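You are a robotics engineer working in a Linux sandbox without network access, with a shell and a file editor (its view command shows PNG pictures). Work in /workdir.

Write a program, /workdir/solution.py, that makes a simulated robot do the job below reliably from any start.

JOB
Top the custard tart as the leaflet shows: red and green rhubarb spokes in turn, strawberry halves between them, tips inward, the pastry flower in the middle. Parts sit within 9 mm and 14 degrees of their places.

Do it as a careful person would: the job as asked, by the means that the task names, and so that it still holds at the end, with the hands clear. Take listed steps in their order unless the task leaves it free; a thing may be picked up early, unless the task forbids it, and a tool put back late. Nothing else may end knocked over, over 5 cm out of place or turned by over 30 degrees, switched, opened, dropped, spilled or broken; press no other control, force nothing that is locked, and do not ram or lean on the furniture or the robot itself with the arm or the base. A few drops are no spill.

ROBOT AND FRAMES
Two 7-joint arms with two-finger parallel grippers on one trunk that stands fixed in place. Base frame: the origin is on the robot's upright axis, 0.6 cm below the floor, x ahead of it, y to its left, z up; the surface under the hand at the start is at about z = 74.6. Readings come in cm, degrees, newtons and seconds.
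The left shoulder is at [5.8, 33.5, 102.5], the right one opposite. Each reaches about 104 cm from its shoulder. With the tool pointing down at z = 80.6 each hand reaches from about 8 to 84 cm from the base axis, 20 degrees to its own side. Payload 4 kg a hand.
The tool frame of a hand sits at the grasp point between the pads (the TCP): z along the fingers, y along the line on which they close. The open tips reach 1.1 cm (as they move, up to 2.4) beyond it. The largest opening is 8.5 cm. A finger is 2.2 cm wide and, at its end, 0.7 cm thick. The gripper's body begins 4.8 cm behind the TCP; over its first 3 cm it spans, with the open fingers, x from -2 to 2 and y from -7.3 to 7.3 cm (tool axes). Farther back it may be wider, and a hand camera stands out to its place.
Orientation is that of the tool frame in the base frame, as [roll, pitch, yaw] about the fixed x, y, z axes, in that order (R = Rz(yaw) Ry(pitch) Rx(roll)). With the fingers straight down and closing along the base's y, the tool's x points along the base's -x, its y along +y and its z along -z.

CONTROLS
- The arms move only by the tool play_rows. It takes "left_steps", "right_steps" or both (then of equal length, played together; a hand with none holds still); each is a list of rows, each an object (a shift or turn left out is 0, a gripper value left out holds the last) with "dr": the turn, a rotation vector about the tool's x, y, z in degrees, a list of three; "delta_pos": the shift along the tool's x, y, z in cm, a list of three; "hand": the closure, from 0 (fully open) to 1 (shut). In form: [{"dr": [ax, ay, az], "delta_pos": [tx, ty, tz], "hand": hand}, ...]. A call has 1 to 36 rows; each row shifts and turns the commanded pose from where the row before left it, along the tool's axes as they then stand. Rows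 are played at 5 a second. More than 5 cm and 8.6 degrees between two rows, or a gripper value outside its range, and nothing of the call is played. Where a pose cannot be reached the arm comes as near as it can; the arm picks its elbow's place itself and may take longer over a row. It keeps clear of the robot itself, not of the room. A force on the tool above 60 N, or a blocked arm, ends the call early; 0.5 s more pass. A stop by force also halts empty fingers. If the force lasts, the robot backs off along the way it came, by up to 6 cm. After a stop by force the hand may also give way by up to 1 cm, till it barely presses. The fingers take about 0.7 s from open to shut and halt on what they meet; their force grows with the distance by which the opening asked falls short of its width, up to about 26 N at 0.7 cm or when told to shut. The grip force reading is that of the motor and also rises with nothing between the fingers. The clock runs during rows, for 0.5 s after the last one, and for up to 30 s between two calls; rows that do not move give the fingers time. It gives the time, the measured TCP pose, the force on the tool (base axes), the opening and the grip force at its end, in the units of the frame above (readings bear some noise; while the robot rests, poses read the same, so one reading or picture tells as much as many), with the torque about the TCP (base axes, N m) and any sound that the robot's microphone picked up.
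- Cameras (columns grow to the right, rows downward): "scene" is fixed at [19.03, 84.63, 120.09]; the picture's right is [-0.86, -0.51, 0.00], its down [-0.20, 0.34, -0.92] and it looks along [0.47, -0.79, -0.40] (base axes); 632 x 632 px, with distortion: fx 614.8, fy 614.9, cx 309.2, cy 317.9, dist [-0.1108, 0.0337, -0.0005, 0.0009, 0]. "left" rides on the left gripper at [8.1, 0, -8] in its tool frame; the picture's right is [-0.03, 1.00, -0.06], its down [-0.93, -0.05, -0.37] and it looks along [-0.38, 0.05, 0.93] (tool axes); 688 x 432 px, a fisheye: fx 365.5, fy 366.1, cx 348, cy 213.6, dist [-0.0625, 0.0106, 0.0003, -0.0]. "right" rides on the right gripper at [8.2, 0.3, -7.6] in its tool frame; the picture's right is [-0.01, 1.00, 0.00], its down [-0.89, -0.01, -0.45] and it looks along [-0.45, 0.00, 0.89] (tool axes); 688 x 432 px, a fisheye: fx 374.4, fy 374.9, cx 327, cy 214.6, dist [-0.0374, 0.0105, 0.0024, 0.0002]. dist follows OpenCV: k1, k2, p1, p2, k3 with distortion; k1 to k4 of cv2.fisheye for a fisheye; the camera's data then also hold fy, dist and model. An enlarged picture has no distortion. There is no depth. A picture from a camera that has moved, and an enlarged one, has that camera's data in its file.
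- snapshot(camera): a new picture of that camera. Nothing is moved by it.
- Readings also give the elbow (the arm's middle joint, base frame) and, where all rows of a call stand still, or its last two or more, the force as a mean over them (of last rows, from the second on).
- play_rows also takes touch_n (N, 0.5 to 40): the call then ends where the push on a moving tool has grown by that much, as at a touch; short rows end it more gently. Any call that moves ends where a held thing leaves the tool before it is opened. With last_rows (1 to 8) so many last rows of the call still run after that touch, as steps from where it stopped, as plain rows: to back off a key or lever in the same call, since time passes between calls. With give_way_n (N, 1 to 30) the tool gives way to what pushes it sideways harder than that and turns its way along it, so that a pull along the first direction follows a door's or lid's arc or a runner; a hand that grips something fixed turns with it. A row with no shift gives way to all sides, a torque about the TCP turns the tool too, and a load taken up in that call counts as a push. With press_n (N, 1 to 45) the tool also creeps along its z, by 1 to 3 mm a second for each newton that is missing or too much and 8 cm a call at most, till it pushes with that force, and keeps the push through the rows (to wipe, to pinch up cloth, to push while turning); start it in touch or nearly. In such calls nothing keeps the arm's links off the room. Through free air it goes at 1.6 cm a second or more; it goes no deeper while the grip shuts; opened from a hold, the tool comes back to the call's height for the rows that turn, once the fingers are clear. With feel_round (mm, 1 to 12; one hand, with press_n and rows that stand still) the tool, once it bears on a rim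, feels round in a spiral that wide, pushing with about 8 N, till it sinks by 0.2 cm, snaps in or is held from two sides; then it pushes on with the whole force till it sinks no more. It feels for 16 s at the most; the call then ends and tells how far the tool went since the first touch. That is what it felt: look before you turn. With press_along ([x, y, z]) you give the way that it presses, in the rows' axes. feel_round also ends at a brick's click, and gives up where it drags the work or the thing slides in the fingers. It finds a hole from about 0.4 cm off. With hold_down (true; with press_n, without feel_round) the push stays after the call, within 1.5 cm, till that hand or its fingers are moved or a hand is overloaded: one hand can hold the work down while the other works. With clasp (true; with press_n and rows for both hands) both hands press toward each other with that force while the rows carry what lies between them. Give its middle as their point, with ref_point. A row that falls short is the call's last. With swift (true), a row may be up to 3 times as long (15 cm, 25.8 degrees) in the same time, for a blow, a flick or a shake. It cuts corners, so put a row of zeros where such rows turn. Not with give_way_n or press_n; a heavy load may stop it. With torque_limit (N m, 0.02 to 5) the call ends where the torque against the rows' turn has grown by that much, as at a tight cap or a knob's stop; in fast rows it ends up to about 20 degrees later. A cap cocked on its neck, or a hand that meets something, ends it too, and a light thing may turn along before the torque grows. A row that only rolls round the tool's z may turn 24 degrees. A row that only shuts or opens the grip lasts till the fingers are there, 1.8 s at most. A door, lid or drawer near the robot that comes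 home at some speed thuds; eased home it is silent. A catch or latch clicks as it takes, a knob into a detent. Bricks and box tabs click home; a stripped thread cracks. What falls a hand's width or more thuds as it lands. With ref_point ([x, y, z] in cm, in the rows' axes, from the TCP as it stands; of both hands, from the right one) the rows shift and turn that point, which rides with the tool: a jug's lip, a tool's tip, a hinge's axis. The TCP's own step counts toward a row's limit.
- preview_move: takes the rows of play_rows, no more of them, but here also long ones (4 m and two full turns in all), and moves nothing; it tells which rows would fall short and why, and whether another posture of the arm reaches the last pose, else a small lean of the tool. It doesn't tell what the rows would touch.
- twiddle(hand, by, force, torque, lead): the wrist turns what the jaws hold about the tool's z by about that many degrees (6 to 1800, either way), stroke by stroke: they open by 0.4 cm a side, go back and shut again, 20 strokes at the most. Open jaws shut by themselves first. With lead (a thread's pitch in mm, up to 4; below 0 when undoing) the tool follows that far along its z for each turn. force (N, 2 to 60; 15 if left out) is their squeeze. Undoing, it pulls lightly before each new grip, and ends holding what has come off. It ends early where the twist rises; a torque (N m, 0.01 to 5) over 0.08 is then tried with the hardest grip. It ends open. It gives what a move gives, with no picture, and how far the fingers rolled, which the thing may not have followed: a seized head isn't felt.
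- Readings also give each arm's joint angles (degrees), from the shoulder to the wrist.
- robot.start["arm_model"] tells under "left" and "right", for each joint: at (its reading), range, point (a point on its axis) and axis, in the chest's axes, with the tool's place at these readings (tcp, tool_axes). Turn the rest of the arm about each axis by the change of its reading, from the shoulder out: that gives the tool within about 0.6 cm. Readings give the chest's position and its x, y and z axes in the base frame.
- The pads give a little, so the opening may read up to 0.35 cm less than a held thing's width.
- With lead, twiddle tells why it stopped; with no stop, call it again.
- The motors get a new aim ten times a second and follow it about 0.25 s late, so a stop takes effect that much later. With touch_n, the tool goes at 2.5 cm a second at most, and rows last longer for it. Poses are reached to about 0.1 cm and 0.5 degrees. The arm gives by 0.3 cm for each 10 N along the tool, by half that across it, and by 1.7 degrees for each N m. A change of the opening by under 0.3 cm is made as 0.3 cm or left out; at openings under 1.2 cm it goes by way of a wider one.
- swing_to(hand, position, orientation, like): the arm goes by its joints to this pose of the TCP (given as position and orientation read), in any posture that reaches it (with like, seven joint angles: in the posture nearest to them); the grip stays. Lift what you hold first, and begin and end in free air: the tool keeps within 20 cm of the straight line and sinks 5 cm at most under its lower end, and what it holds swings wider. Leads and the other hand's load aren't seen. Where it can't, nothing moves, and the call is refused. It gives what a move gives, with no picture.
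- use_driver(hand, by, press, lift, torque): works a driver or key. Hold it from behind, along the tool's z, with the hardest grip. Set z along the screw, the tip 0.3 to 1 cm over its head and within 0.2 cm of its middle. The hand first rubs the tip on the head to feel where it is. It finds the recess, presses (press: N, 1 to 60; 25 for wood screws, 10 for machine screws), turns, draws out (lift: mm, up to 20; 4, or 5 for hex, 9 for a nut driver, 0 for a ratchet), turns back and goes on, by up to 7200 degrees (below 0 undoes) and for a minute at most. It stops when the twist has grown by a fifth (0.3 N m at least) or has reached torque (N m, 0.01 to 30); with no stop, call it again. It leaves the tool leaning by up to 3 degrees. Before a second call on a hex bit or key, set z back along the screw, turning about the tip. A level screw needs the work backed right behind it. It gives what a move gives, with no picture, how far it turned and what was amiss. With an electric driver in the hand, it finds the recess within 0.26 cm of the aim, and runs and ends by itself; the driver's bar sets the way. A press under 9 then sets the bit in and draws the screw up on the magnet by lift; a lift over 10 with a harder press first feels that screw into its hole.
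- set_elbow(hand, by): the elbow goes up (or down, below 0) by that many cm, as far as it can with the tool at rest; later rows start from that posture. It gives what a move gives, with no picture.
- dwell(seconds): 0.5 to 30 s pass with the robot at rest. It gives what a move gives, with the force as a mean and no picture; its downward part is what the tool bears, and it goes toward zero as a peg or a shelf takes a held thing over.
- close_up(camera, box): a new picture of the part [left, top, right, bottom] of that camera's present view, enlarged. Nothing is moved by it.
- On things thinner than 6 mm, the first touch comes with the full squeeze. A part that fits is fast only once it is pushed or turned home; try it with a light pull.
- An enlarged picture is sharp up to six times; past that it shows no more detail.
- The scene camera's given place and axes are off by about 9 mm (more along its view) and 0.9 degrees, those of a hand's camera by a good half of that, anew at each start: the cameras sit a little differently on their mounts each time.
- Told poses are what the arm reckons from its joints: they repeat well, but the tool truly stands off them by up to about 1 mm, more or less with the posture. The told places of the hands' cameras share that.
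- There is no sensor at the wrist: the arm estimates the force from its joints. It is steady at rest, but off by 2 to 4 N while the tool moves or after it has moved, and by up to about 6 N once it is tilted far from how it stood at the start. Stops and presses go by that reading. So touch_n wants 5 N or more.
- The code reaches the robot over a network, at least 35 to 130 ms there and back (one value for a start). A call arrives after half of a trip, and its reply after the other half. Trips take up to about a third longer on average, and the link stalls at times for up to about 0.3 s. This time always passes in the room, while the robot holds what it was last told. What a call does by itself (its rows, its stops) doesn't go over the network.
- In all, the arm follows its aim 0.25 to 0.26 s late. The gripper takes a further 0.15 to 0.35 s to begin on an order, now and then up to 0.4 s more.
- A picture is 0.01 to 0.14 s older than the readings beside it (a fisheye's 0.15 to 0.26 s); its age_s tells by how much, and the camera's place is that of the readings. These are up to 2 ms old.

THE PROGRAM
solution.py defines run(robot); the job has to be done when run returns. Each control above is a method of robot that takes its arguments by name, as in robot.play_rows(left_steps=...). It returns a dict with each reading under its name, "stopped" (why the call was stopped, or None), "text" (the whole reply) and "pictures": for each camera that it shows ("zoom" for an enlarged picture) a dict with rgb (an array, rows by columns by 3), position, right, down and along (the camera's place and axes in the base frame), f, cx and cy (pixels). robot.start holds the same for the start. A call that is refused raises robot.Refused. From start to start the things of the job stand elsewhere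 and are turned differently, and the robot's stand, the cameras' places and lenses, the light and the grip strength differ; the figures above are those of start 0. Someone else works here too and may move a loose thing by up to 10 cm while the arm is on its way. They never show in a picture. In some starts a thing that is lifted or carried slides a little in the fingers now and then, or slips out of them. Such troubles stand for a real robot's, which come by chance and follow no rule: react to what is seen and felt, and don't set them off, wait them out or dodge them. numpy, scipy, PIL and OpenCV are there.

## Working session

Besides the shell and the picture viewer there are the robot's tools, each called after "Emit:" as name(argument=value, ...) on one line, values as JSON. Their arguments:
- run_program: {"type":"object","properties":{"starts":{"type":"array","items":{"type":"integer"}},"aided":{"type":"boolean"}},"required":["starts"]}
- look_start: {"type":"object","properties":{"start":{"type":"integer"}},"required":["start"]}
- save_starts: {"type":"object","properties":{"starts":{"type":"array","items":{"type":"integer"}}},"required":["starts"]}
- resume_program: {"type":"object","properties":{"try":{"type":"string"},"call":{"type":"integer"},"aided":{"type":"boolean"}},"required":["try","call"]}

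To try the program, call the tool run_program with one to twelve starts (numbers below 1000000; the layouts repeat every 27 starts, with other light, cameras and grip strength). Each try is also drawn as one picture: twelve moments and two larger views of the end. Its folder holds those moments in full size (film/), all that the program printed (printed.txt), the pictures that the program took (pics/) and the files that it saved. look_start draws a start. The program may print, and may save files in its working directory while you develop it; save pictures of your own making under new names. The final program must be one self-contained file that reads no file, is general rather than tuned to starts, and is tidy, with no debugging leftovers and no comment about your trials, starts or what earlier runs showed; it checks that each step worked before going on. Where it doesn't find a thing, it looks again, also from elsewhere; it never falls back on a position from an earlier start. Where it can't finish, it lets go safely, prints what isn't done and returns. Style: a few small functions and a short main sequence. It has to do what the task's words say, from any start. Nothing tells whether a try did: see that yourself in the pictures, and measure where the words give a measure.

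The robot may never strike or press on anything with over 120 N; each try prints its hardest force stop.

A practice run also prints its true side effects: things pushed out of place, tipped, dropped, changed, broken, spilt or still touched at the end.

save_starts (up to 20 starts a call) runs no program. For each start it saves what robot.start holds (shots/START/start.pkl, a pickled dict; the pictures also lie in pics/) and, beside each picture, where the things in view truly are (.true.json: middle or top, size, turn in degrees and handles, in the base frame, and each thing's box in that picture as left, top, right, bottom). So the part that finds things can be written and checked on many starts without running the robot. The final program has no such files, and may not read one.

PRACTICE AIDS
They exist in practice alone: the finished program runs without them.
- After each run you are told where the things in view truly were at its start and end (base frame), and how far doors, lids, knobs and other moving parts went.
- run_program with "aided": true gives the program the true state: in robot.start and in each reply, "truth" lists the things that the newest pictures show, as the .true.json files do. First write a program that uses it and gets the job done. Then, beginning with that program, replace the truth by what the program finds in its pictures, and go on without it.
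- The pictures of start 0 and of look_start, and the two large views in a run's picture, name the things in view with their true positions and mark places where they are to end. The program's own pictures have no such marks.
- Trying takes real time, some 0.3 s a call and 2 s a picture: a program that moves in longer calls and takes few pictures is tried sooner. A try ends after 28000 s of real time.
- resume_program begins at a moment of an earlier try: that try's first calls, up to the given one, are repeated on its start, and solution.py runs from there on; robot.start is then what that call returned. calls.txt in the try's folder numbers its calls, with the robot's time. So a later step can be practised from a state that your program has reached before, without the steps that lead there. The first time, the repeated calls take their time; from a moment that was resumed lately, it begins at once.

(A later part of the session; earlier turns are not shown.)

```bash
cd /workdir; cat dev/mk.sh; wc dev/p*.py; cat dev/p2.py
```

```text
cd /workdir; cat dev/p1.py dev/p2.py > dev/sol.py
if [ "$1" = final ]; then cp dev/sol.py solution.py; else cat dev/sol.py dev/p3.py $1 > solution.py; fi
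python -c "import ast;ast.parse(open('solution.py').read())"
   611   3582  29863 dev/p1.py
   499   2805  23421 dev/p1_old.py
   531   3070  25762 dev/p2.py
   474   2750  23139 dev/p2_old.py
    86    632   5230 dev/p3.py
    40     86   1891 dev/plan.py
  2241  12925 109306 total


# ---------------------------------------------------------------- the arms

UPPER_ARM, FOREARM, HAND_LENGTH = 42.08, 31.44, 30.95
JOINT_LOW, JOINT_HIGH = np.array([[-90, -30, -1, 18, -75, 15, -168], [90, 120, 1, 140, 75, 112, 168]])
TOUCH_FORCE, HOLD_FORCE, SQUEEZE_STEP = 6, 1.3, 0.08


class Trouble(Exception):
    """The job cannot go on."""


def tool_pose(position, yaw, lean=0, roll=0):
    """Fingers down, the camera looking toward yaw; a lean points the fingers that way too."""
    return pose(position, yaw, -lean, roll) @ pose(pitch=180)


def shifted(tool, shift):
    return pose(shift) @ tool


class Arm:
    def __init__(self, robot, name):
        self.robot, self.name, self.side = robot, name, 1 if name == "left" else -1
        self.shoulder = np.add(robot.start["chest position"], [6, 33 * self.side, 0])
        self.mount, self.partner = np.eye(4), None
        self.berth, self.parked = np.array([40, 3 + 30 * self.side, 98]), False
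        self.note(robot.start)

    def note(self, reply):
        """Keep the readings of a reply; true if its call ran to the end."""
        position, angles, self.joints, self.gap, self.grip_force = (
            reply[f"{self.name}_{key}"] for key in ("position", "orientation", "joint angles", "finger_gap", "finger_force"))
        self.tool = pose(position, *angles[::-1])
        return reply.get("stopped") is None

    def heading(self, points):
        return np.degrees(np.arctan2(points[..., 1] - self.shoulder[1], points[..., 0] - self.shoulder[0]))

    def joints_for(self, tool):
        """The joint angles for a tool pose, with the elbow up."""
        wrist = moved(tool, [0, 0, -HAND_LENGTH])
        stretch, heading = np.linalg.norm(wrist - self.shoulder, axis=-1), self.heading(wrist)
        elbow = np.arccos(np.clip((stretch ** 2 - UPPER_ARM ** 2 - FOREARM ** 2) / (2 * UPPER_ARM * FOREARM), -1, 1))
        slope = (np.arccos((wrist[..., 2] - self.shoulder[2]) / stretch)
                 - np.arctan2(FOREARM * np.sin(elbow), UPPER_ARM + FOREARM * np.cos(elbow)))
        hand = np.linalg.inv(pose(yaw=heading, pitch=np.degrees(slope + elbow))) @ tool @ pose(yaw=180)
        twist, bend, spin = Rotation.from_matrix(hand[..., :3, :3]).as_euler("ZYZ", degrees=True).T
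        return np.stack([-self.side * heading, np.degrees(slope), 0 * slope, np.degrees(elbow),
                         self.side * twist, bend, self.side * spin], -1)

    def tool_at(self, joints):
        heading, slope, _, elbow, twist, bend, spin = joints.T
        return (pose(self.shoulder, -self.side * heading, slope) @ pose([0, 0, UPPER_ARM], 0, elbow)
                @ pose([0, 0, FOREARM], self.side * twist, bend) @ pose([0, 0, HAND_LENGTH], self.side * spin + 180))

    def reaches(self, tool):
        joints = self.joints_for(tool)
        return ((joints > JOINT_LOW) & (joints < JOINT_HIGH)).all(-1)

    def drawn_in(self, tool, distance):
        return shifted(tool, moved(pose(yaw=self.heading(tool[:3, 3])), [-distance, 0, 0]))

    def is_at(self, tool):
        return np.allclose(self.tool[:3, 3], tool[:3, 3], atol=1) and np.allclose(self.tool[:3, :3], tool[:3, :3], atol=0.06)

    def swing(self, tool, splits=2):
        """Go to a pose by the joints; where the robot finds no way, in halves, and at last straight."""
        joints, angles = self.joints_for(tool), Rotation.from_matrix(tool[:3, :3]).as_euler("xyz", degrees=True)
        try:
            self.note(self.robot.swing_to(hand=self.name, position=tool[:3, 3].tolist(),
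                                          orientation=angles.tolist(), like=joints.tolist()))
        except self.robot.Refused:
            if not splits:
                self.glide(tool, 3)
            elif self.swing(self.tool_at((self.joints_for(self.tool) + joints) / 2), splits - 1):
                self.swing(tool, splits - 1)
        return self.is_at(tool)

    def play(self, rows, **options):
        return self.note(self.robot.play_rows(**{f"{self.name}_steps": rows}, **options))

    def glide(self, tool, step=1.0, **options):
        """Move straight to a pose nearby, by at most step cm a row."""
        way = np.linalg.inv(self.tool) @ tool
        turn = Rotation.from_matrix(way[:3, :3]).as_rotvec(degrees=True)
        count = int(np.clip(math.ceil(max(np.linalg.norm(way[:3, 3]) / step, np.linalg.norm(turn) / 6)), 1, 35))
        rows = [{"dr": (turn / count).tolist(),
                 "delta_pos": Rotation.from_rotvec(-turn * i / count, degrees=True).apply(way[:3, 3] / count).tolist()}
                for i in range(count)]
        return self.play(rows + [{"delta_pos": [0, 0, 0]}], **options)

    def lower(self, tool, step=0.15):
        """Go down gently. Give None on arrival, or the height at which the hand twice met something."""
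        touches = []
        while len(touches) < 4:
            if self.glide(tool, step, touch_n=TOUCH_FORCE):
                return None
            touches.append(self.tool[2, 3])
            if any(abs(touches[-1] - earlier) < 0.2 for earlier in touches[:-1]):
                break
            self.glide(shifted(self.tool, [0, 0, 0.6]))
        self.glide(shifted(self.tool, [0, 0, 0.1]))
        return touches[-1]

    def open_to(self, gap):
        self.play([{"hand": float(np.clip(1 - gap / FULL_GAP, 0, 1))}] * 3)

    def squeeze(self, width):
        """Close in fine steps until the fingers hold a part lightly; false if they meet nothing."""
        for gap in width - SQUEEZE_STEP * np.arange(11):
            self.open_to(gap + 0.45)                    # the jaws make no small moves, so each step takes a run-up
            self.open_to(gap)
            if self.grip_force > HOLD_FORCE:
                return True
        return False

    def holds(self):
        return self.grip_force > 0.4

    def look(self):
        self.note(self.robot.dwell(seconds=0.5))
        return View(self.robot.snapshot(camera=self.name)["pictures"][self.name], self.tool, self.gap, self.mount)

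    def rise_to(self, height):
        if self.tool[2, 3] < height - 3:
            self.swing(shifted(self.drawn_in(self.tool, 5), [0, 0, height - self.tool[2, 3]]))

    def park(self, spin=0):
        """Go out of the other arm's way."""
        if not self.parked:
            self.rise_to(self.berth[2] - 7)
            self.parked = self.swing(tool_pose(self.berth, self.heading(self.berth) + 180 - self.side * spin))

    def take_turn(self):
        self.partner.park()
        self.parked = False


# ---------------------------------------------------------------- room for the hand

CARRY_HEIGHT, VIEW_HEIGHT, SIDE_LIMIT = 8.3, 21, 56          # of the TCP over the table; of the hand beside the tart
HAND_BALLS = np.array([(8.5, 0, -9, 3), (5, 0, -12, 3), (7, 0, -19, 3.5), (-5, 0, -11.5, 2.2), (0, 4.8, -5.2, 2.6),
                       (0, -4.8, -5.2, 2.6), (0, 0, -5, 2.6), (0, 0, -11, 4.5), (0, 0, -19, 5.5), (0, 0, -29, 6)])


def hover(scene, tool):
    """The pose at carrying height above a tool pose."""
    raised = tool.copy()
    raised[..., 2, 3] = scene.table + CARRY_HEIGHT
    return raised


def obstacles(scene, except_for=()):
    """Points on the boards, the rim, the leaflet and the parts."""
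    rim = np.vstack([ring(radius, RIM_TOP - CUSTARD_TOP, 240) for radius in (RIM_INNER - 0.05, 10.85, RIM_OUTER + 0.1)])
    sheet = grid((0, -LEAFLET_WIDTH / 2 - 1), (LEAFLET_HEIGHT + 1, LEAFLET_WIDTH / 2 + 1.5), 0, 0.7).reshape(-1, 3)
    sheet = sheet[:, [0, 1, 0]] * [LEAFLET_BACK / LEAFLET_HEIGHT, 1, 1]
    tops = [moved(board, grid(-BOARD_SIZE / 2, BOARD_SIZE / 2 + 0.1, 0, 1 / 3).reshape(-1, 3)) for board in scene.boards]
    return np.vstack([*tops, moved(scene.tart, rim), moved(scene.leaflet, sheet),
                      *(part.body[::2] for part in scene.parts if part not in except_for)])


def hand_room(scene, arm, tools, points):
    """For each tool pose, how far the gripper's body, camera and wrist stay from everything."""
    middles = moved(tools, HAND_BALLS[:, :3])
    room = np.min([cKDTree(points).query(middles, distance_upper_bound=9)[0], middles[..., 2] - scene.table,
                   SIDE_LIMIT - abs(middles[..., 1] - scene.tart[1, 3]), apart(middles, arm.partner.berth) - 19], 0)
    return (room - HAND_BALLS[:, 3]).min(-1)


def finger_room(tools, points, width, opening):
    """For each tool pose, how far the fingers stay from the points while they open beyond a width."""
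    points = points[apart(points, tools[:, :3, 3].mean(0)) < width / 2 + 4]
    local = moved(np.linalg.inv(tools), points)
    x, y, z = abs(local[..., 0]), abs(local[..., 1]) - width / 2, local[..., 2] - tip_reach(width)
    room = np.full(len(tools), 1.0)
    for half, thickness, back in ((1.1, 0.7, 0), (1.4, 1.9, 1.8)):
        beyond = np.stack([x - half, np.maximum(y - opening / 2 - thickness, -y), z + back])
        distance = np.linalg.norm(np.maximum(beyond, 0), axis=0) + np.minimum(beyond.max(0), 0)
        room = np.minimum(room, distance.min(-1, initial=1))
    return room


def travel(arm, scene, goal):
    """Swing to a pose, drawing the hand in and up on the way as far as it takes to clear everything."""
    arm.take_turn()
    points, routes = obstacles(scene), []
    for distance, rise in ((0, 0), (0, 2.5), (6, 2.5), (12, 5), (12, 12)):
        ends = [shifted(arm.drawn_in(tool, distance), [0, 0, np.clip(scene.table + CARRY_HEIGHT + rise - tool[2, 3], 0, rise)])
                for tool in (arm.tool, goal)]
        path = arm.tool_at(np.linspace(*map(arm.joints_for, ends), 20)[1:-1])
        room = min(hand_room(scene, arm, path, points).min(), path[:, 2, 3].min() - scene.table - CARRY_HEIGHT + 2.5, 1.5)
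        routes.append((room, ends + [goal] if rise else [goal]))
    return all(arm.swing(tool) for tool in max(routes, key=lambda route: route[0])[1])


# ---------------------------------------------------------------- choosing the next move

Grip = namedtuple("Grip", "axis along width cost")      # the closing direction and the pads' place in a part's frame
Move = namedtuple("Move", "cost arm part width pick drop result")


def make_grips(turns, alongs, width, cost):
    return [Grip(pose(yaw=turn)[:3, 0], along, width, cost + abs(along - alongs[0])) for turn in turns for along in alongs]


STICK_GRIPS = make_grips((90, 270), (0, 1.2, -1.2), 1.8, 0) + make_grips((0, 180), (0,), 5.8, 1.5)
GRIPS = {FLOWER: make_grips(np.arange(22.5, 360, 45), (0,), 4.6, 0), RED: STICK_GRIPS, GREEN: STICK_GRIPS,
         BERRY: make_grips((90, 270), (-0.5, -0.8, -1.1), 2.8, 0) + make_grips((0, 180), (0,), 3.2, 4)}
LEAN, ROLL, RISE = np.array(list(itertools.product(range(-56, 36, 7), (0, -6, 6), (0, 0.35, 0.85)))).T
STANCE_COST = (LEAN / 20) ** 2 + abs(ROLL) / 4 + 6 * RISE
PICK_OPENING, REGRIP_COST, IMPOSSIBLE = 0.8, 4, 1000.0


def fingertip_depth(tools, width):
    """The height of the lowest corner of the fingertips."""
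    corners = [(x, y * (width / 2 + 0.9), tip_reach(width)) for x in (-1.1, 1.1) for y in (-1, 1)]
    return moved(tools, corners)[..., 2].min(-1)


def grasps(part, grip):
    """The tool poses, one for each stance, that take a part by a grip."""
    axis, point = part.pose[:3, :3] @ grip.axis, moved(part.pose, [grip.along, 0, 0.5])
    tools = tool_pose((0, 0, 0), math.degrees(math.atan2(axis[1], axis[0])) - 90, LEAN, ROLL)
    pads = moved(tools, [0, 0, tip_reach(grip.width)]) + tools[:, :3, 0] * np.clip(LEAN / 40, -1.1, 1.1)[:, None]
    floor = part.body[abs((part.body - point) @ np.cross(axis, [0, 0, 1])) < 1.1, 2].min()
    tools[:, 2, 3] = floor + 0.15 + RISE - fingertip_depth(tools, grip.width)
    tools[:, :2, 3] = (point - pads)[:, :2]
    return tools


def pose_costs(scene, arms, tools, points, width, opening):
    """For each arm and tool pose, how awkward it is to go down there."""
    tight = 0.5 - finger_room(tools, points[points[:, 2] > fingertip_depth(tools, width).min() + 0.1], width, opening)
    cost = 20 * np.maximum(tight, 0) ** 2 + IMPOSSIBLE * (tight > 0.65)
    for failed in scene.failures:
        cost += 2 * (apart(tools[:, :3, 3], failed[:3, 3]) < 3) * (tools[:, :3, 1] @ failed[:3, 1] > 0.9)
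    near = np.array([2 - hand_room(scene, arm, tools, points) for arm in arms])
    reached = np.array([arm.reaches(tools) & arm.reaches(hover(scene, tools)) for arm in arms])
    return cost + np.maximum(near, 0) ** 2 + IMPOSSIBLE * ((near > 1.8) | ~reached)


def options(scene, arms, part, points, opening):
    """The tool poses for a part, by grip and stance, and their costs by grip, arm and stance."""
    tools = [grasps(part, grip) for grip in GRIPS[part.kind]]
    return np.array(tools), np.array([pose_costs(scene, arms, poses, points, grip.width, opening)
                                      for poses, grip in zip(tools, GRIPS[part.kind])])


def pick_options(scene, arms, part):
    tools, costs = options(scene, arms, part, obstacles(scene, [part]), PICK_OPENING)
    for cost, grip in zip(costs, GRIPS[part.kind]):
        slope = abs(part.pose[2, :3] @ grip.axis)
        cost += grip.cost + STANCE_COST + (8 * slope ** 2 if slope < 0.7 else IMPOSSIBLE)
    return tools, costs


def drop_options(scene, arms, place, points):
    """As options, for each of the ways round in which a part fills the place."""
    turned = [Part(place.kind, place.pose @ pose(yaw=turn)) for turn in range(0, 360, place.shape.symmetry)]
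    return [(result, *options(scene, arms, result, points, 0)) for result in turned]


def direct_move(arms, part, picks, drops):
    """The best way from where a part lies straight to a place."""
    costs = np.array([picks[1] + costs for _, _, costs in drops]) + IMPOSSIBLE * (abs(LEAN) > 30)
    way, grip, arm, stance = np.unravel_index(costs.argmin(), costs.shape)
    result, tools, _ = drops[way]
    return Move(costs.min() + IMPOSSIBLE * (tilt_of(part.pose) > 5), arms[arm], part, GRIPS[part.kind][grip].width,
                picks[0][grip, stance], tools[grip, stance], result)


def free_spot(scene):
    """A bare spot on the table in front of the tart, which both arms reach."""
    spots = np.array([scene.tart[:3, 3] + [x, y, -CUSTARD_TOP] for x in (-20, -26) for y in (0, 8, -8)])
    return spots[np.minimum(cKDTree(obstacles(scene)).query(spots)[0], 7).argmax()]


def regrip_move(scene, arms, part, picks):
    """The best way to lay a part on a free spot, as nearly upright as the wrist can turn it."""
    up = part.pose[:3, :3] @ ([0.17, 0, 0.98] if tilt_of(part.pose) > 140 else [0, 0, 1])      # over the blunt end
    upright = up @ picks[0][..., :3, :3] @ tool_pose((0, 0, 0), 0, LEAN, ROLL)[:, 2, :3].T
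    tilts = np.degrees(np.arccos(np.clip(upright, -1, 1)))
    costs = picks[1] + 0.4 * np.maximum(tilts.min(-1) - max(20, tilt_of(part.pose) - 90), 0)[:, None]
    grip, arm, stance = np.unravel_index(costs.argmin(), costs.shape)
    width, pick = GRIPS[part.kind][grip].width, picks[0][grip, stance]
    held = np.linalg.inv(pick) @ part.pose
    tools = np.vstack([tool_pose((0, 0, 0), yaw, LEAN, ROLL) for yaw in range(0, 360, 30)])
    lowest = np.minimum(moved(tools @ held, part.shape.body)[..., 2].min(-1), fingertip_depth(tools, width) - 0.15)
    tools[:, :3, 3] = free_spot(scene) - np.column_stack([(tools @ held)[:, :2, 3], lowest])
    drop_costs = (pose_costs(scene, [arms[arm]], tools, obstacles(scene, [part]), width, PICK_OPENING)[0]
                  + np.tile(tilts[grip, stance], 12) + abs((tools @ held)[:, 0, 0]))
    drop = tools[drop_costs.argmin()]
    result = Part(part.kind, pose([*(drop @ held)[:2, 3], scene.table], yaw_of(drop @ held)))
    return Move(costs.min() + REGRIP_COST + IMPOSSIBLE * (drop_costs.min() > IMPOSSIBLE), arms[arm], part, width,
                pick, drop, result)


def best_move(scene, arms, parts, goals):
    """Share the parts out among the places, and give the easiest of those moves."""
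    points = obstacles(scene, parts)
    all_drops = [drop_options(scene, arms, place, points) for place in goals]
    moves = []
    for part in parts:
        picks = pick_options(scene, arms, part)
        regrip = regrip_move(scene, arms, part, picks)
        moves.append([min(direct_move(arms, part, picks, drops),
                          regrip._replace(cost=regrip.cost + min((costs + STANCE_COST).min() for _, _, costs in drops)),
                          key=lambda move: move.cost) for drops in all_drops] or [regrip])
    pairs = linear_sum_assignment([[min(move.cost, IMPOSSIBLE) for move in row] for row in moves])
    return min((moves[i][j] for i, j in zip(*pairs)), key=lambda move: move.cost)


def next_move(scene, arms):
    """First clear what lies amiss on the tart, then follow the leaflet; failing that, move what is in the way."""
    kind = scene.open_places()[0].kind
    goals = [place for place in scene.open_places() if place.kind == kind]
    loose = scene.loose_parts()
    wanted = [part for part in loose if part.kind == kind]
    choices = [([part], goals if part in wanted else []) for part in loose if scene.on_tart(part.middle)]
    choices += [(wanted, goals)] if wanted else []
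    choices += [([part], []) for part in loose if any(0 < apart(part.middle, other.middle) < 6 for other in wanted)]
    moves = (best_move(scene, arms, *choice) for choice in choices)
    return next((move for move in moves if move.cost < 40), None)


# ---------------------------------------------------------------- looking round

NOMINAL_TABLE, FIRST_LOOKS = 74.6, [(64, 3), (62, 18), (62, -12)]
SEARCH_SPOTS = [(0, 0), (0, 26), (0, -26), (-20, 0), (-16, 32), (-16, -32), (14, 34), (14, -34)]     # from the tart


def look_round(arm, spot, table, twist=0):
    """Pictures of a spot from four sides."""
    arm.take_turn()
    arm.rise_to(table + VIEW_HEIGHT - 3)
    views = []
    for spin in sorted(np.array([-135, -45, 45, 135]) + twist, reverse=arm.joints[6] > 0):
        yaw = arm.heading(spot) + 180 - arm.side * spin
        tool = tool_pose(moved(pose([*spot[:2], table], yaw), [-4, 0, VIEW_HEIGHT]), yaw)
        if not arm.swing(arm.drawn_in(tool, max(apart(tool[:3, 3], arm.shoulder) - 67, 0))):
            raise Trouble(f"the {arm.name} arm met something on its way")
        views.append(arm.look())
    return views


def inspect(scene, arms, spot):
    """Bring what is known around a spot up to date, looking from other sides each time."""
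    arm = min(arms, key=lambda arm: apart(spot, arm.shoulder) + 5 * arm.parked)
    arm.open_to(FULL_GAP)
    scene.inspections += 1
    views = look_round(arm, spot, scene.table, wrap(17 * scene.inspections, 44))
    if apart(spot, scene.tart[:3, 3]) < 8:
        scene.locate_tart(views)
    scene.locate_parts(views, spot[:2])
    scene.align_pattern()


def search(scene, arms, near):
    """Look near a spot, and then farther and farther off until no part is missing."""
    middle = scene.tart[:2, 3]
    spots = [middle + np.clip(near[:2] - middle, (-22, -34), (14, 34))]
    for spot in spots + sorted(middle + SEARCH_SPOTS, key=lambda spot: apart(spot, near)):
        inspect(scene, arms, spot)
        if not scene.lacks_parts():
            break


def feel_table(arm, spot):
    """The table's height, by touch."""
    arm.open_to(2.8)
    tool = tool_pose([*spot, NOMINAL_TABLE + tip_reach(2.8)], arm.heading(spot) + 180)
    arm.swing(shifted(tool, [0, 0, 7]))
    arm.glide(shifted(tool, [0, 0, 2.5]))
    for depth in (0.5, 3.5):
        if (touch := arm.lower(shifted(tool, [0, 0, -depth]), step=0.1)) is not None:
            arm.glide(shifted(arm.tool, [0, 0, 6]), 2)
            return touch - tip_reach(2.8)
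    raise Trouble("the table top was not felt")


def survey(arms, ahead):
    """Feel the table, calibrate the hand cameras and find the things; None if the tart does not show."""
    first = look_round(arms[0], np.array(ahead), NOMINAL_TABLE)
    middle = rough_tart(first, NOMINAL_TABLE + CUSTARD_TOP)[:2]
    scene = Scene(feel_table(arms[0], middle - [24, 0]))
    tart_views, side_views, sides = {}, {}, {arm: middle + [0, 26 * arm.side] for arm in arms}
    for arm in arms:
        arm.berth = np.array([32, middle[1] + 32 * arm.side, scene.table + 24])
        arm.open_to(FULL_GAP)
        tart_views[arm] = first if arm is arms[0] else look_round(arm, middle, scene.table)
        side_views[arm] = look_round(arm, sides[arm], scene.table)
        arm.mount = rough_mount(tart_views[arm] + side_views[arm], scene.table + 1.15)
        for view in tart_views[arm] + side_views[arm]:
            view.set_mount(arm.mount)
    over_tart, beside = sum(tart_views.values(), []), sum(side_views.values(), [])
    for _ in range(2):                                  # the second time with the refined mounts
        if not scene.locate_tart(over_tart):
            return None
        scene.locate_fixtures(over_tart + beside)
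        scene.parts = []
        for arm in arms:
            scene.locate_parts(side_views[arm], sides[arm], 26)
            own = [part for part in scene.parts if apart(part.middle, sides[arm]) < 26]
            arm.mount = refine_mount(arm.mount, tart_views[arm] + side_views[arm], own)
            scene.locate_parts(side_views[arm], sides[arm], 26)
    scene.align_pattern()
    return scene


def find_things(arms):
    for arm in arms:
        arm.park(spin=np.clip(arm.joints[6], -150, 150))
    for ahead in FIRST_LOOKS:
        if scene := survey(arms, ahead):
            if scene.lacks_parts():
                search(scene, arms, scene.tart[:3, 3])
            return scene
    raise Trouble("the tart was not found")


# ---------------------------------------------------------------- moving a part

MOST_MOVES = 45


def let_go(arm, scene):
    """Open just enough to free what is held, and rise clear of it."""
    arm.open_to(arm.gap + 0.55)
    arm.glide(shifted(arm.tool, [0, 0, 1.5]), 0.4)
    arm.glide(hover(scene, arm.tool), 1.5)


def set_down(arm, scene, tool):
    arm.glide(shifted(tool, [0, 0, 1.8]))
    arm.lower(shifted(tool, [0, 0, 0.1]))
    let_go(arm, scene)


def tart_stayed(arm, scene):
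    """Whether the tart still stands where it stood. If one picture leaves doubt, look round and come back."""
    def shows(views):
        middle, _, clarity = fit_rim([view.without(scene.parts) for view in views], scene.tart[:3, 3])
        return clarity > CLEAR_RIM and apart(middle, scene.tart[:3, 3]) < 0.45

    back = arm.tool
    return shows([arm.look()]) or shows(look_round(arm, scene.tart[:3, 3], scene.table)) and travel(arm, scene, back)


def pick_up(scene, move):
    """Look at the part once more, then grip it lightly and lift it."""
    arm, part, expected = move.arm, move.part, move.part.pose
    if not travel(arm, scene, hover(scene, move.pick)):
        return False
    arm.open_to(move.width + PICK_OPENING)
    found_again = sum(apart(failed[:3, 3], move.pick[:3, 3]) < 2 for failed in scene.failures) > 1
    if not (scene.confirm(part, [arm.look()]) or found_again):
        return False
    tool = part.pose @ np.linalg.inv(expected) @ move.pick
    arm.glide(shifted(tool, [0, 0, 2]))
    arm.lower(tool)
    scene.parts = [other for other in scene.parts if other is not part]
    if arm.tool[2, 3] < tool[2, 3] + 0.6 and arm.squeeze(move.width):
        arm.glide(hover(scene, arm.tool))
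        if arm.holds():
            return True
    let_go(arm, scene)
    return False


def put_down(scene, arms, move):
    """Carry the part to its place, set it down gently and look how it lies; or else take it back."""
    arm, result = move.arm, move.result
    ready = travel(arm, scene, hover(scene, move.drop)) and (not scene.on_tart(result.middle) or tart_stayed(arm, scene))
    if not arm.holds():
        return False
    if ready:
        set_down(arm, scene, move.drop)
        scene.parts.append(result)
        return scene.confirm(result, [arm.look()])
    if not travel(arm, scene, hover(scene, move.pick)):
        raise Trouble(f"the {arm.name} arm met something on its way")
    set_down(arm, scene, move.pick)
    inspect(scene, arms, scene.tart[:3, 3])
    return False


def top_tart(scene, arms):
    """Move part after part, until a look from all sides shows every place filled."""
    fruitless = 0
    for _ in range(MOST_MOVES):
        if not scene.open_places():
            inspect(scene, arms, scene.tart[:3, 3])
            if not scene.open_places():
                return
        move = next_move(scene, arms)
        fruitless = 0 if move else fruitless + 1
        if fruitless > 2:
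            raise Trouble(f"no {scene.open_places()[0].kind} was found that could be laid")
        if not move:
            search(scene, arms, scene.tart[:3, 3])
        elif not (pick_up(scene, move) and put_down(scene, arms, move)):
            scene.failures.append(move.pick)
            search(scene, arms, move.arm.tool[:3, 3])
    raise Trouble("too many moves went wrong")


def give_up(scene, arms, reason):
    """Lay down what is held, and say what is left to do."""
    for arm in arms:
        if scene and arm.holds():
            arm.lower(shifted(arm.tool, [0, 0, scene.table + 0.2 - fingertip_depth(arm.tool, arm.gap)]))
            let_go(arm, scene)
    missing = Counter(place.kind for place in (scene.open_places() if scene else places(np.eye(4))))
    print(f"Not done, because {reason}. Not in place:", ", ".join(f"{count} x {kind}" for kind, count in missing.items()))


def run(robot):
    arms = left, right = Arm(robot, "left"), Arm(robot, "right")
    left.partner, right.partner = right, left
    scene = None
    try:
        scene = find_things(arms)
        top_tart(scene, arms)
        print("The tart is topped.")
    except (Trouble, robot.Refused) as reason:
        give_up(scene, arms, reason)
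    for arm in arms:
        arm.park()
```

```bash
cd /workdir; cat dev/p3.py; cat dev/x1.py; cat dev/ed.py; cat dev/rs.py
```

```text
# ---- development logging only
import pickle, time, contextlib, traceback, json
np.set_printoptions(precision=2, suppress=True, linewidth=200)
_S = dict(n=0, t=0, truth=None, views=[])
def _log(*a): print(f"[{_S['t']:.0f}s #{_S['n']}]", *a, file=_S['f'], flush=True)
def _d(T): return f"{T[:3,3]} y{yaw_of(T):.0f} t{min(tilt_of(T),180-tilt_of(T)) if T[2,2]<-.3 else tilt_of(T):.0f}"
class _Robot:
    def __init__(s, r): s._r = r; s.start = r.start; s.Refused = r.Refused
    def __getattr__(s, k):
        def call(**kw):
            _S['n'] += 1
            try: r = getattr(s._r, k)(**kw)
            except s.Refused as e: _log('REFUSED', k, str(kw)[:300], e); raise
            _S['t'] = r.get('time_s', _S['t'])
            if k == 'snapshot': _S['truth'] = r.get('truth')
            else:
                x = [l for l in r['text'].split('\n') if l and not l.startswith(('time_s', 'left_', 'right_', 'chest')) and 'joints allow' not in l]
                if r.get('stopped') or x: _log('NOTE', k, str(r.get('stopped') or x).split('; the comm')[0])
            return r
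        return call
def _true(p):
    T = _S['truth']
    if isinstance(T, dict): T = T.get('things') or sum((v if isinstance(v, list) else v.get('things', []) for v in T.values()), [])
    if not T: return ''
    t = min(T, key=lambda t: np.linalg.norm(p.middle - t['centre']) + 9 * (t['name'][:3] != p.kind[:3]))
    return f"vs-true {p.middle - t['centre']} y{wrap(yaw_of(p.pose) - t['yaw'], p.shape.symmetry):.0f} T{t['tilt']}" if t['name'][:3] == p.kind[:3] else ''
def _wrap(owner, name, after):
    f = owner[name] if isinstance(owner, dict) else getattr(owner, name)
    def g(*a, **k):
        t = time.process_time(); r = f(*a, **k); after(r, time.process_time() - t, *a, **k); return r
    owner.__setitem__(name, g) if isinstance(owner, dict) else setattr(owner, name, g)
def _look(v, dt, arm):
    v.n = _S['n']
    pickle.dump(dict(pic={k: x for k, x in v.picture.items() if k != 'rgb'}, tool=v.tool, gap=arm.gap, mount=arm.mount, hand=arm.name, truth=_S['truth'],
                     scene=_S.get('scene') and dict(table=_S['scene'].table, tart=_S['scene'].tart, leaflet=_S['scene'].leaflet, parts=[(p.kind, p.pose) for p in _S['scene'].parts]),
                     move=_S.get('move')), open(f"v{_S['n']:04d}.pkl", 'wb'))
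_wrap(Arm, 'look', _look)
_S['g'] = []
_wrap(Arm, 'open_to', lambda r, dt, a, g: _S['g'].append(f'{g:.2f}>{a.gap:.2f}/{a.grip_force:.1f}'))
_wrap(Arm, 'squeeze', lambda r, dt, a, w: _log(' squeeze', r, w, 'gap', a.gap, 'F', a.grip_force, *_S['g'][-5::2]))
_wrap(Arm, 'lower', lambda r, dt, a, tool, **k: _log(' lower', r, 'err', a.tool[:3, 3] - tool[:3, 3], 'gap', a.gap, 'F', a.grip_force))
_confirm = Scene.confirm
def _c(s, p, V):
    m, y = p.middle, yaw_of(p.pose); r = _confirm(s, p, V)
    W = [v.without([q for q in s.parts if q is not p]) for v in V]; q = p if r else fit(p, W, LEVEL)
    if len(V) == 1 or not r or apart(m, q.middle) > .25:
        _log(' confirm' if r else ' LOST', len(V), p.kind[:3], 'shift', (q.middle - m)[:2], f"y{wrap(yaw_of(q.pose) - y):.0f} mis {misfit(q, W):.3f}", _true(q))
    return r
Scene.confirm = _c
_lp = Scene.locate_parts
def _l(s, V, *a):
    old = list(s.parts); t = time.process_time(); _lp(s, V, *a)
    _log('locate', a, len(s.parts), '%.1fs' % (time.process_time() - t))
    if _S.get('scene'):
        for p in s.parts:
            if p not in old: _log('  NEW', p.kind[:3], _d(p.pose), '%.0f %.3f' % (tilt_of(p.pose), misfit(p, V)), _true(p))
Scene.locate_parts = _l
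_G = globals()
def _sv(s, dt, *a):
    if s is None: return _log('NO TART')
    arms = a[0]
    _S['scene'] = s; _log('table', s.table, 'tart', _d(s.tart), 'leaflet', _d(s.leaflet), 'boards', len(s.boards), [a.mount[:3, 3] for a in arms], '%.0fs' % dt)
    for p in s.parts: _log('  part', p.kind[:3], _d(p.pose))
    pickle.dump(dict(boards=s.boards, mounts={a.name: a.mount for a in arms}, table=s.table), open('survey.pkl', 'wb'))
_wrap(_G, 'survey', _sv)
def _nm(m, dt, s, arms):
    if m is None: return _log('NO MOVE')
    _S['move'] = dict(kind=m.part.kind, part=m.part.pose, pick=m.pick, drop=m.drop, result=m.result.pose.copy(), width=m.width)
    _log('MOVE' if s.on_tart(m.result.middle) else 'RELAY', m.arm.name, m.part.kind[:3], f'c{m.cost:.1f} w{m.width}', 'part', _d(m.part.pose), 'pick', _d(m.pick), 'drop', _d(m.drop), '%.1fs' % dt)
_wrap(_G, 'next_move', _nm)
_wrap(_G, 'fit_rim', lambda r, dt, V, m: _log(' rim', len(V), r[0][:2], (r[0] - m)[:2], 'q%.2f' % r[2]))
_wrap(_G, 'pick_up', lambda r, dt, *a: r or _log('PICK FAILED'))
_wrap(_G, 'put_down', lambda r, dt, *a: r or _log('PUT FAILED'))
_run = run
def run(robot):
    _S['f'] = open('log.txt', 'w'); t = time.time()
    try: _run(_Robot(robot))
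    except Exception: _log(traceback.format_exc())
    s = _S.get('scene')
    if s:
        E = [min((apart(p.middle, q.middle), abs(wrap(yaw_of(p.pose) - yaw_of(q.pose), p.shape.symmetry))) for p in s.parts) for q in places(s.tart)]
        _log('END open', len(s.open_places()), 'max', np.max(E, 0), 'fail', len(s.failures), 'real %.0f' % (time.time() - t))
    r = robot.snapshot(camera='scene')
    if r.get('truth'): json.dump(r['truth'], open('end.json', 'w'))
def top_tart(scene,arms):
    def to(arm,g): return arm.play([{'hand':1-g/8.5}])
    rng=np.random.default_rng(0)
    for k,part in enumerate([p for p in scene.parts if p.kind in (BERRY,) and tilt_of(p.pose)<5]):
        tools,costs=pick_options(scene,arms,part)
        lean=[21,0,-21,7,28,-7,14,-28,0][k]*(part.kind==BERRY)
        costs=costs+30*(LEAN!=lean)+np.array([9,0])[:,None]
        g,a,s=np.unravel_index(costs.argmin(),costs.shape);arm=arms[a];tool=tools[g,s];w=GRIPS[part.kind][g].width;e=part.pose
        travel(arm,scene,hover(scene,tool));arm.open_to(w+.8)
        if not scene.confirm(part,[arm.look()]): continue
        tool=part.pose@np.linalg.inv(e)@tool;arm.glide(shifted(tool,[0,0,2]));arm.lower(tool);o=[];first=w
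        for rep in range(14):
            arm.glide(tool@pose([0,rng.uniform(-.1,.1),0]))
            for gap in first-.05*np.arange(12):
                to(arm,gap+.45);to(arm,gap)
                if arm.grip_force>.35: break
            first=gap+.05
            to(arm,gap-.33);F=[arm.grip_force];g1=arm.gap
            for _ in range(3): arm.note(arm.robot.dwell(seconds=.5));F.append(arm.grip_force)
            bad=max(F)>13 or min(F)<1
            o.append(('%.2f>%.2f:'%(gap,g1) if rep==0 or bad else '')+''.join('%x'%min(round(f),15) for f in F));to(arm,w+.8)
            if bad: break
        print(LEAN[s],*o)
        if k>3:
          for rep in range(3):
            t=_S['t'];r=arm.robot.twiddle(hand=arm.name,by=-6,force=3,lead=-.5 if rep else .5);arm.note(r)
            print('   twiddle',round(_S['t']-t),arm.gap,arm.grip_force,(arm.tool-tool)[:3,3],[l for l in r['text'].split('\n') if not l.startswith(('time_s','left_','right_','chest'))] if k==4 else '')
            arm.glide(tool);to(arm,w+.8)
        arm.glide(hover(scene,arm.tool))
class Ed:
    def __init__(s,f): s.f=f;s.s=open(f).read()
    def __call__(s,a,b):
        assert s.s.count(a)==1,(s.s.count(a),a)
        s.s=s.s.replace(a,b);open(s.f,'w').write(s.s)
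    def between(s,a,b,new):
        assert s.s.count(a)==1,(s.s.count(a),a)
        i=s.s.index(a);j=s.s.index(b,i) if b else len(s.s)
        s.s=s.s[:i]+new+s.s[j:];open(s.f,'w').write(s.s)
# usage: rs.py run_dir call extra.py : solution.py that restores the scene as logged in the first view after that call
import sys;sys.path.insert(0,'dev')
from lv import *
import base64
d,call=sys.argv[1],int(sys.argv[2])
n=[k for k in numbers(d) if k>call][0];sc=P(f'{d}/v{n:04d}.pkl')['scene'];sv=P(d+'/survey.pkl')
blob=base64.b64encode(pickle.dumps((sc,sv)))
open('solution.py','w').write(open('dev/sol.py').read()+open('dev/p3.py').read()+f'''
def find_things(arms):
    import base64
    sc,sv=pickle.loads(base64.b64decode({blob}))
    s=Scene(sc['table'],sc['tart'],sc['leaflet'],sv['boards'],[Part(k,q) for k,q in sc['parts']]);_S['scene']=s
    for a in arms: a.mount=sv['mounts'][a.name];a.berth=np.array([32,s.tart[1,3]+32*a.side,s.table+24])
    return s
'''+(open(sys.argv[3]).read() if len(sys.argv)>3 else ''))
```

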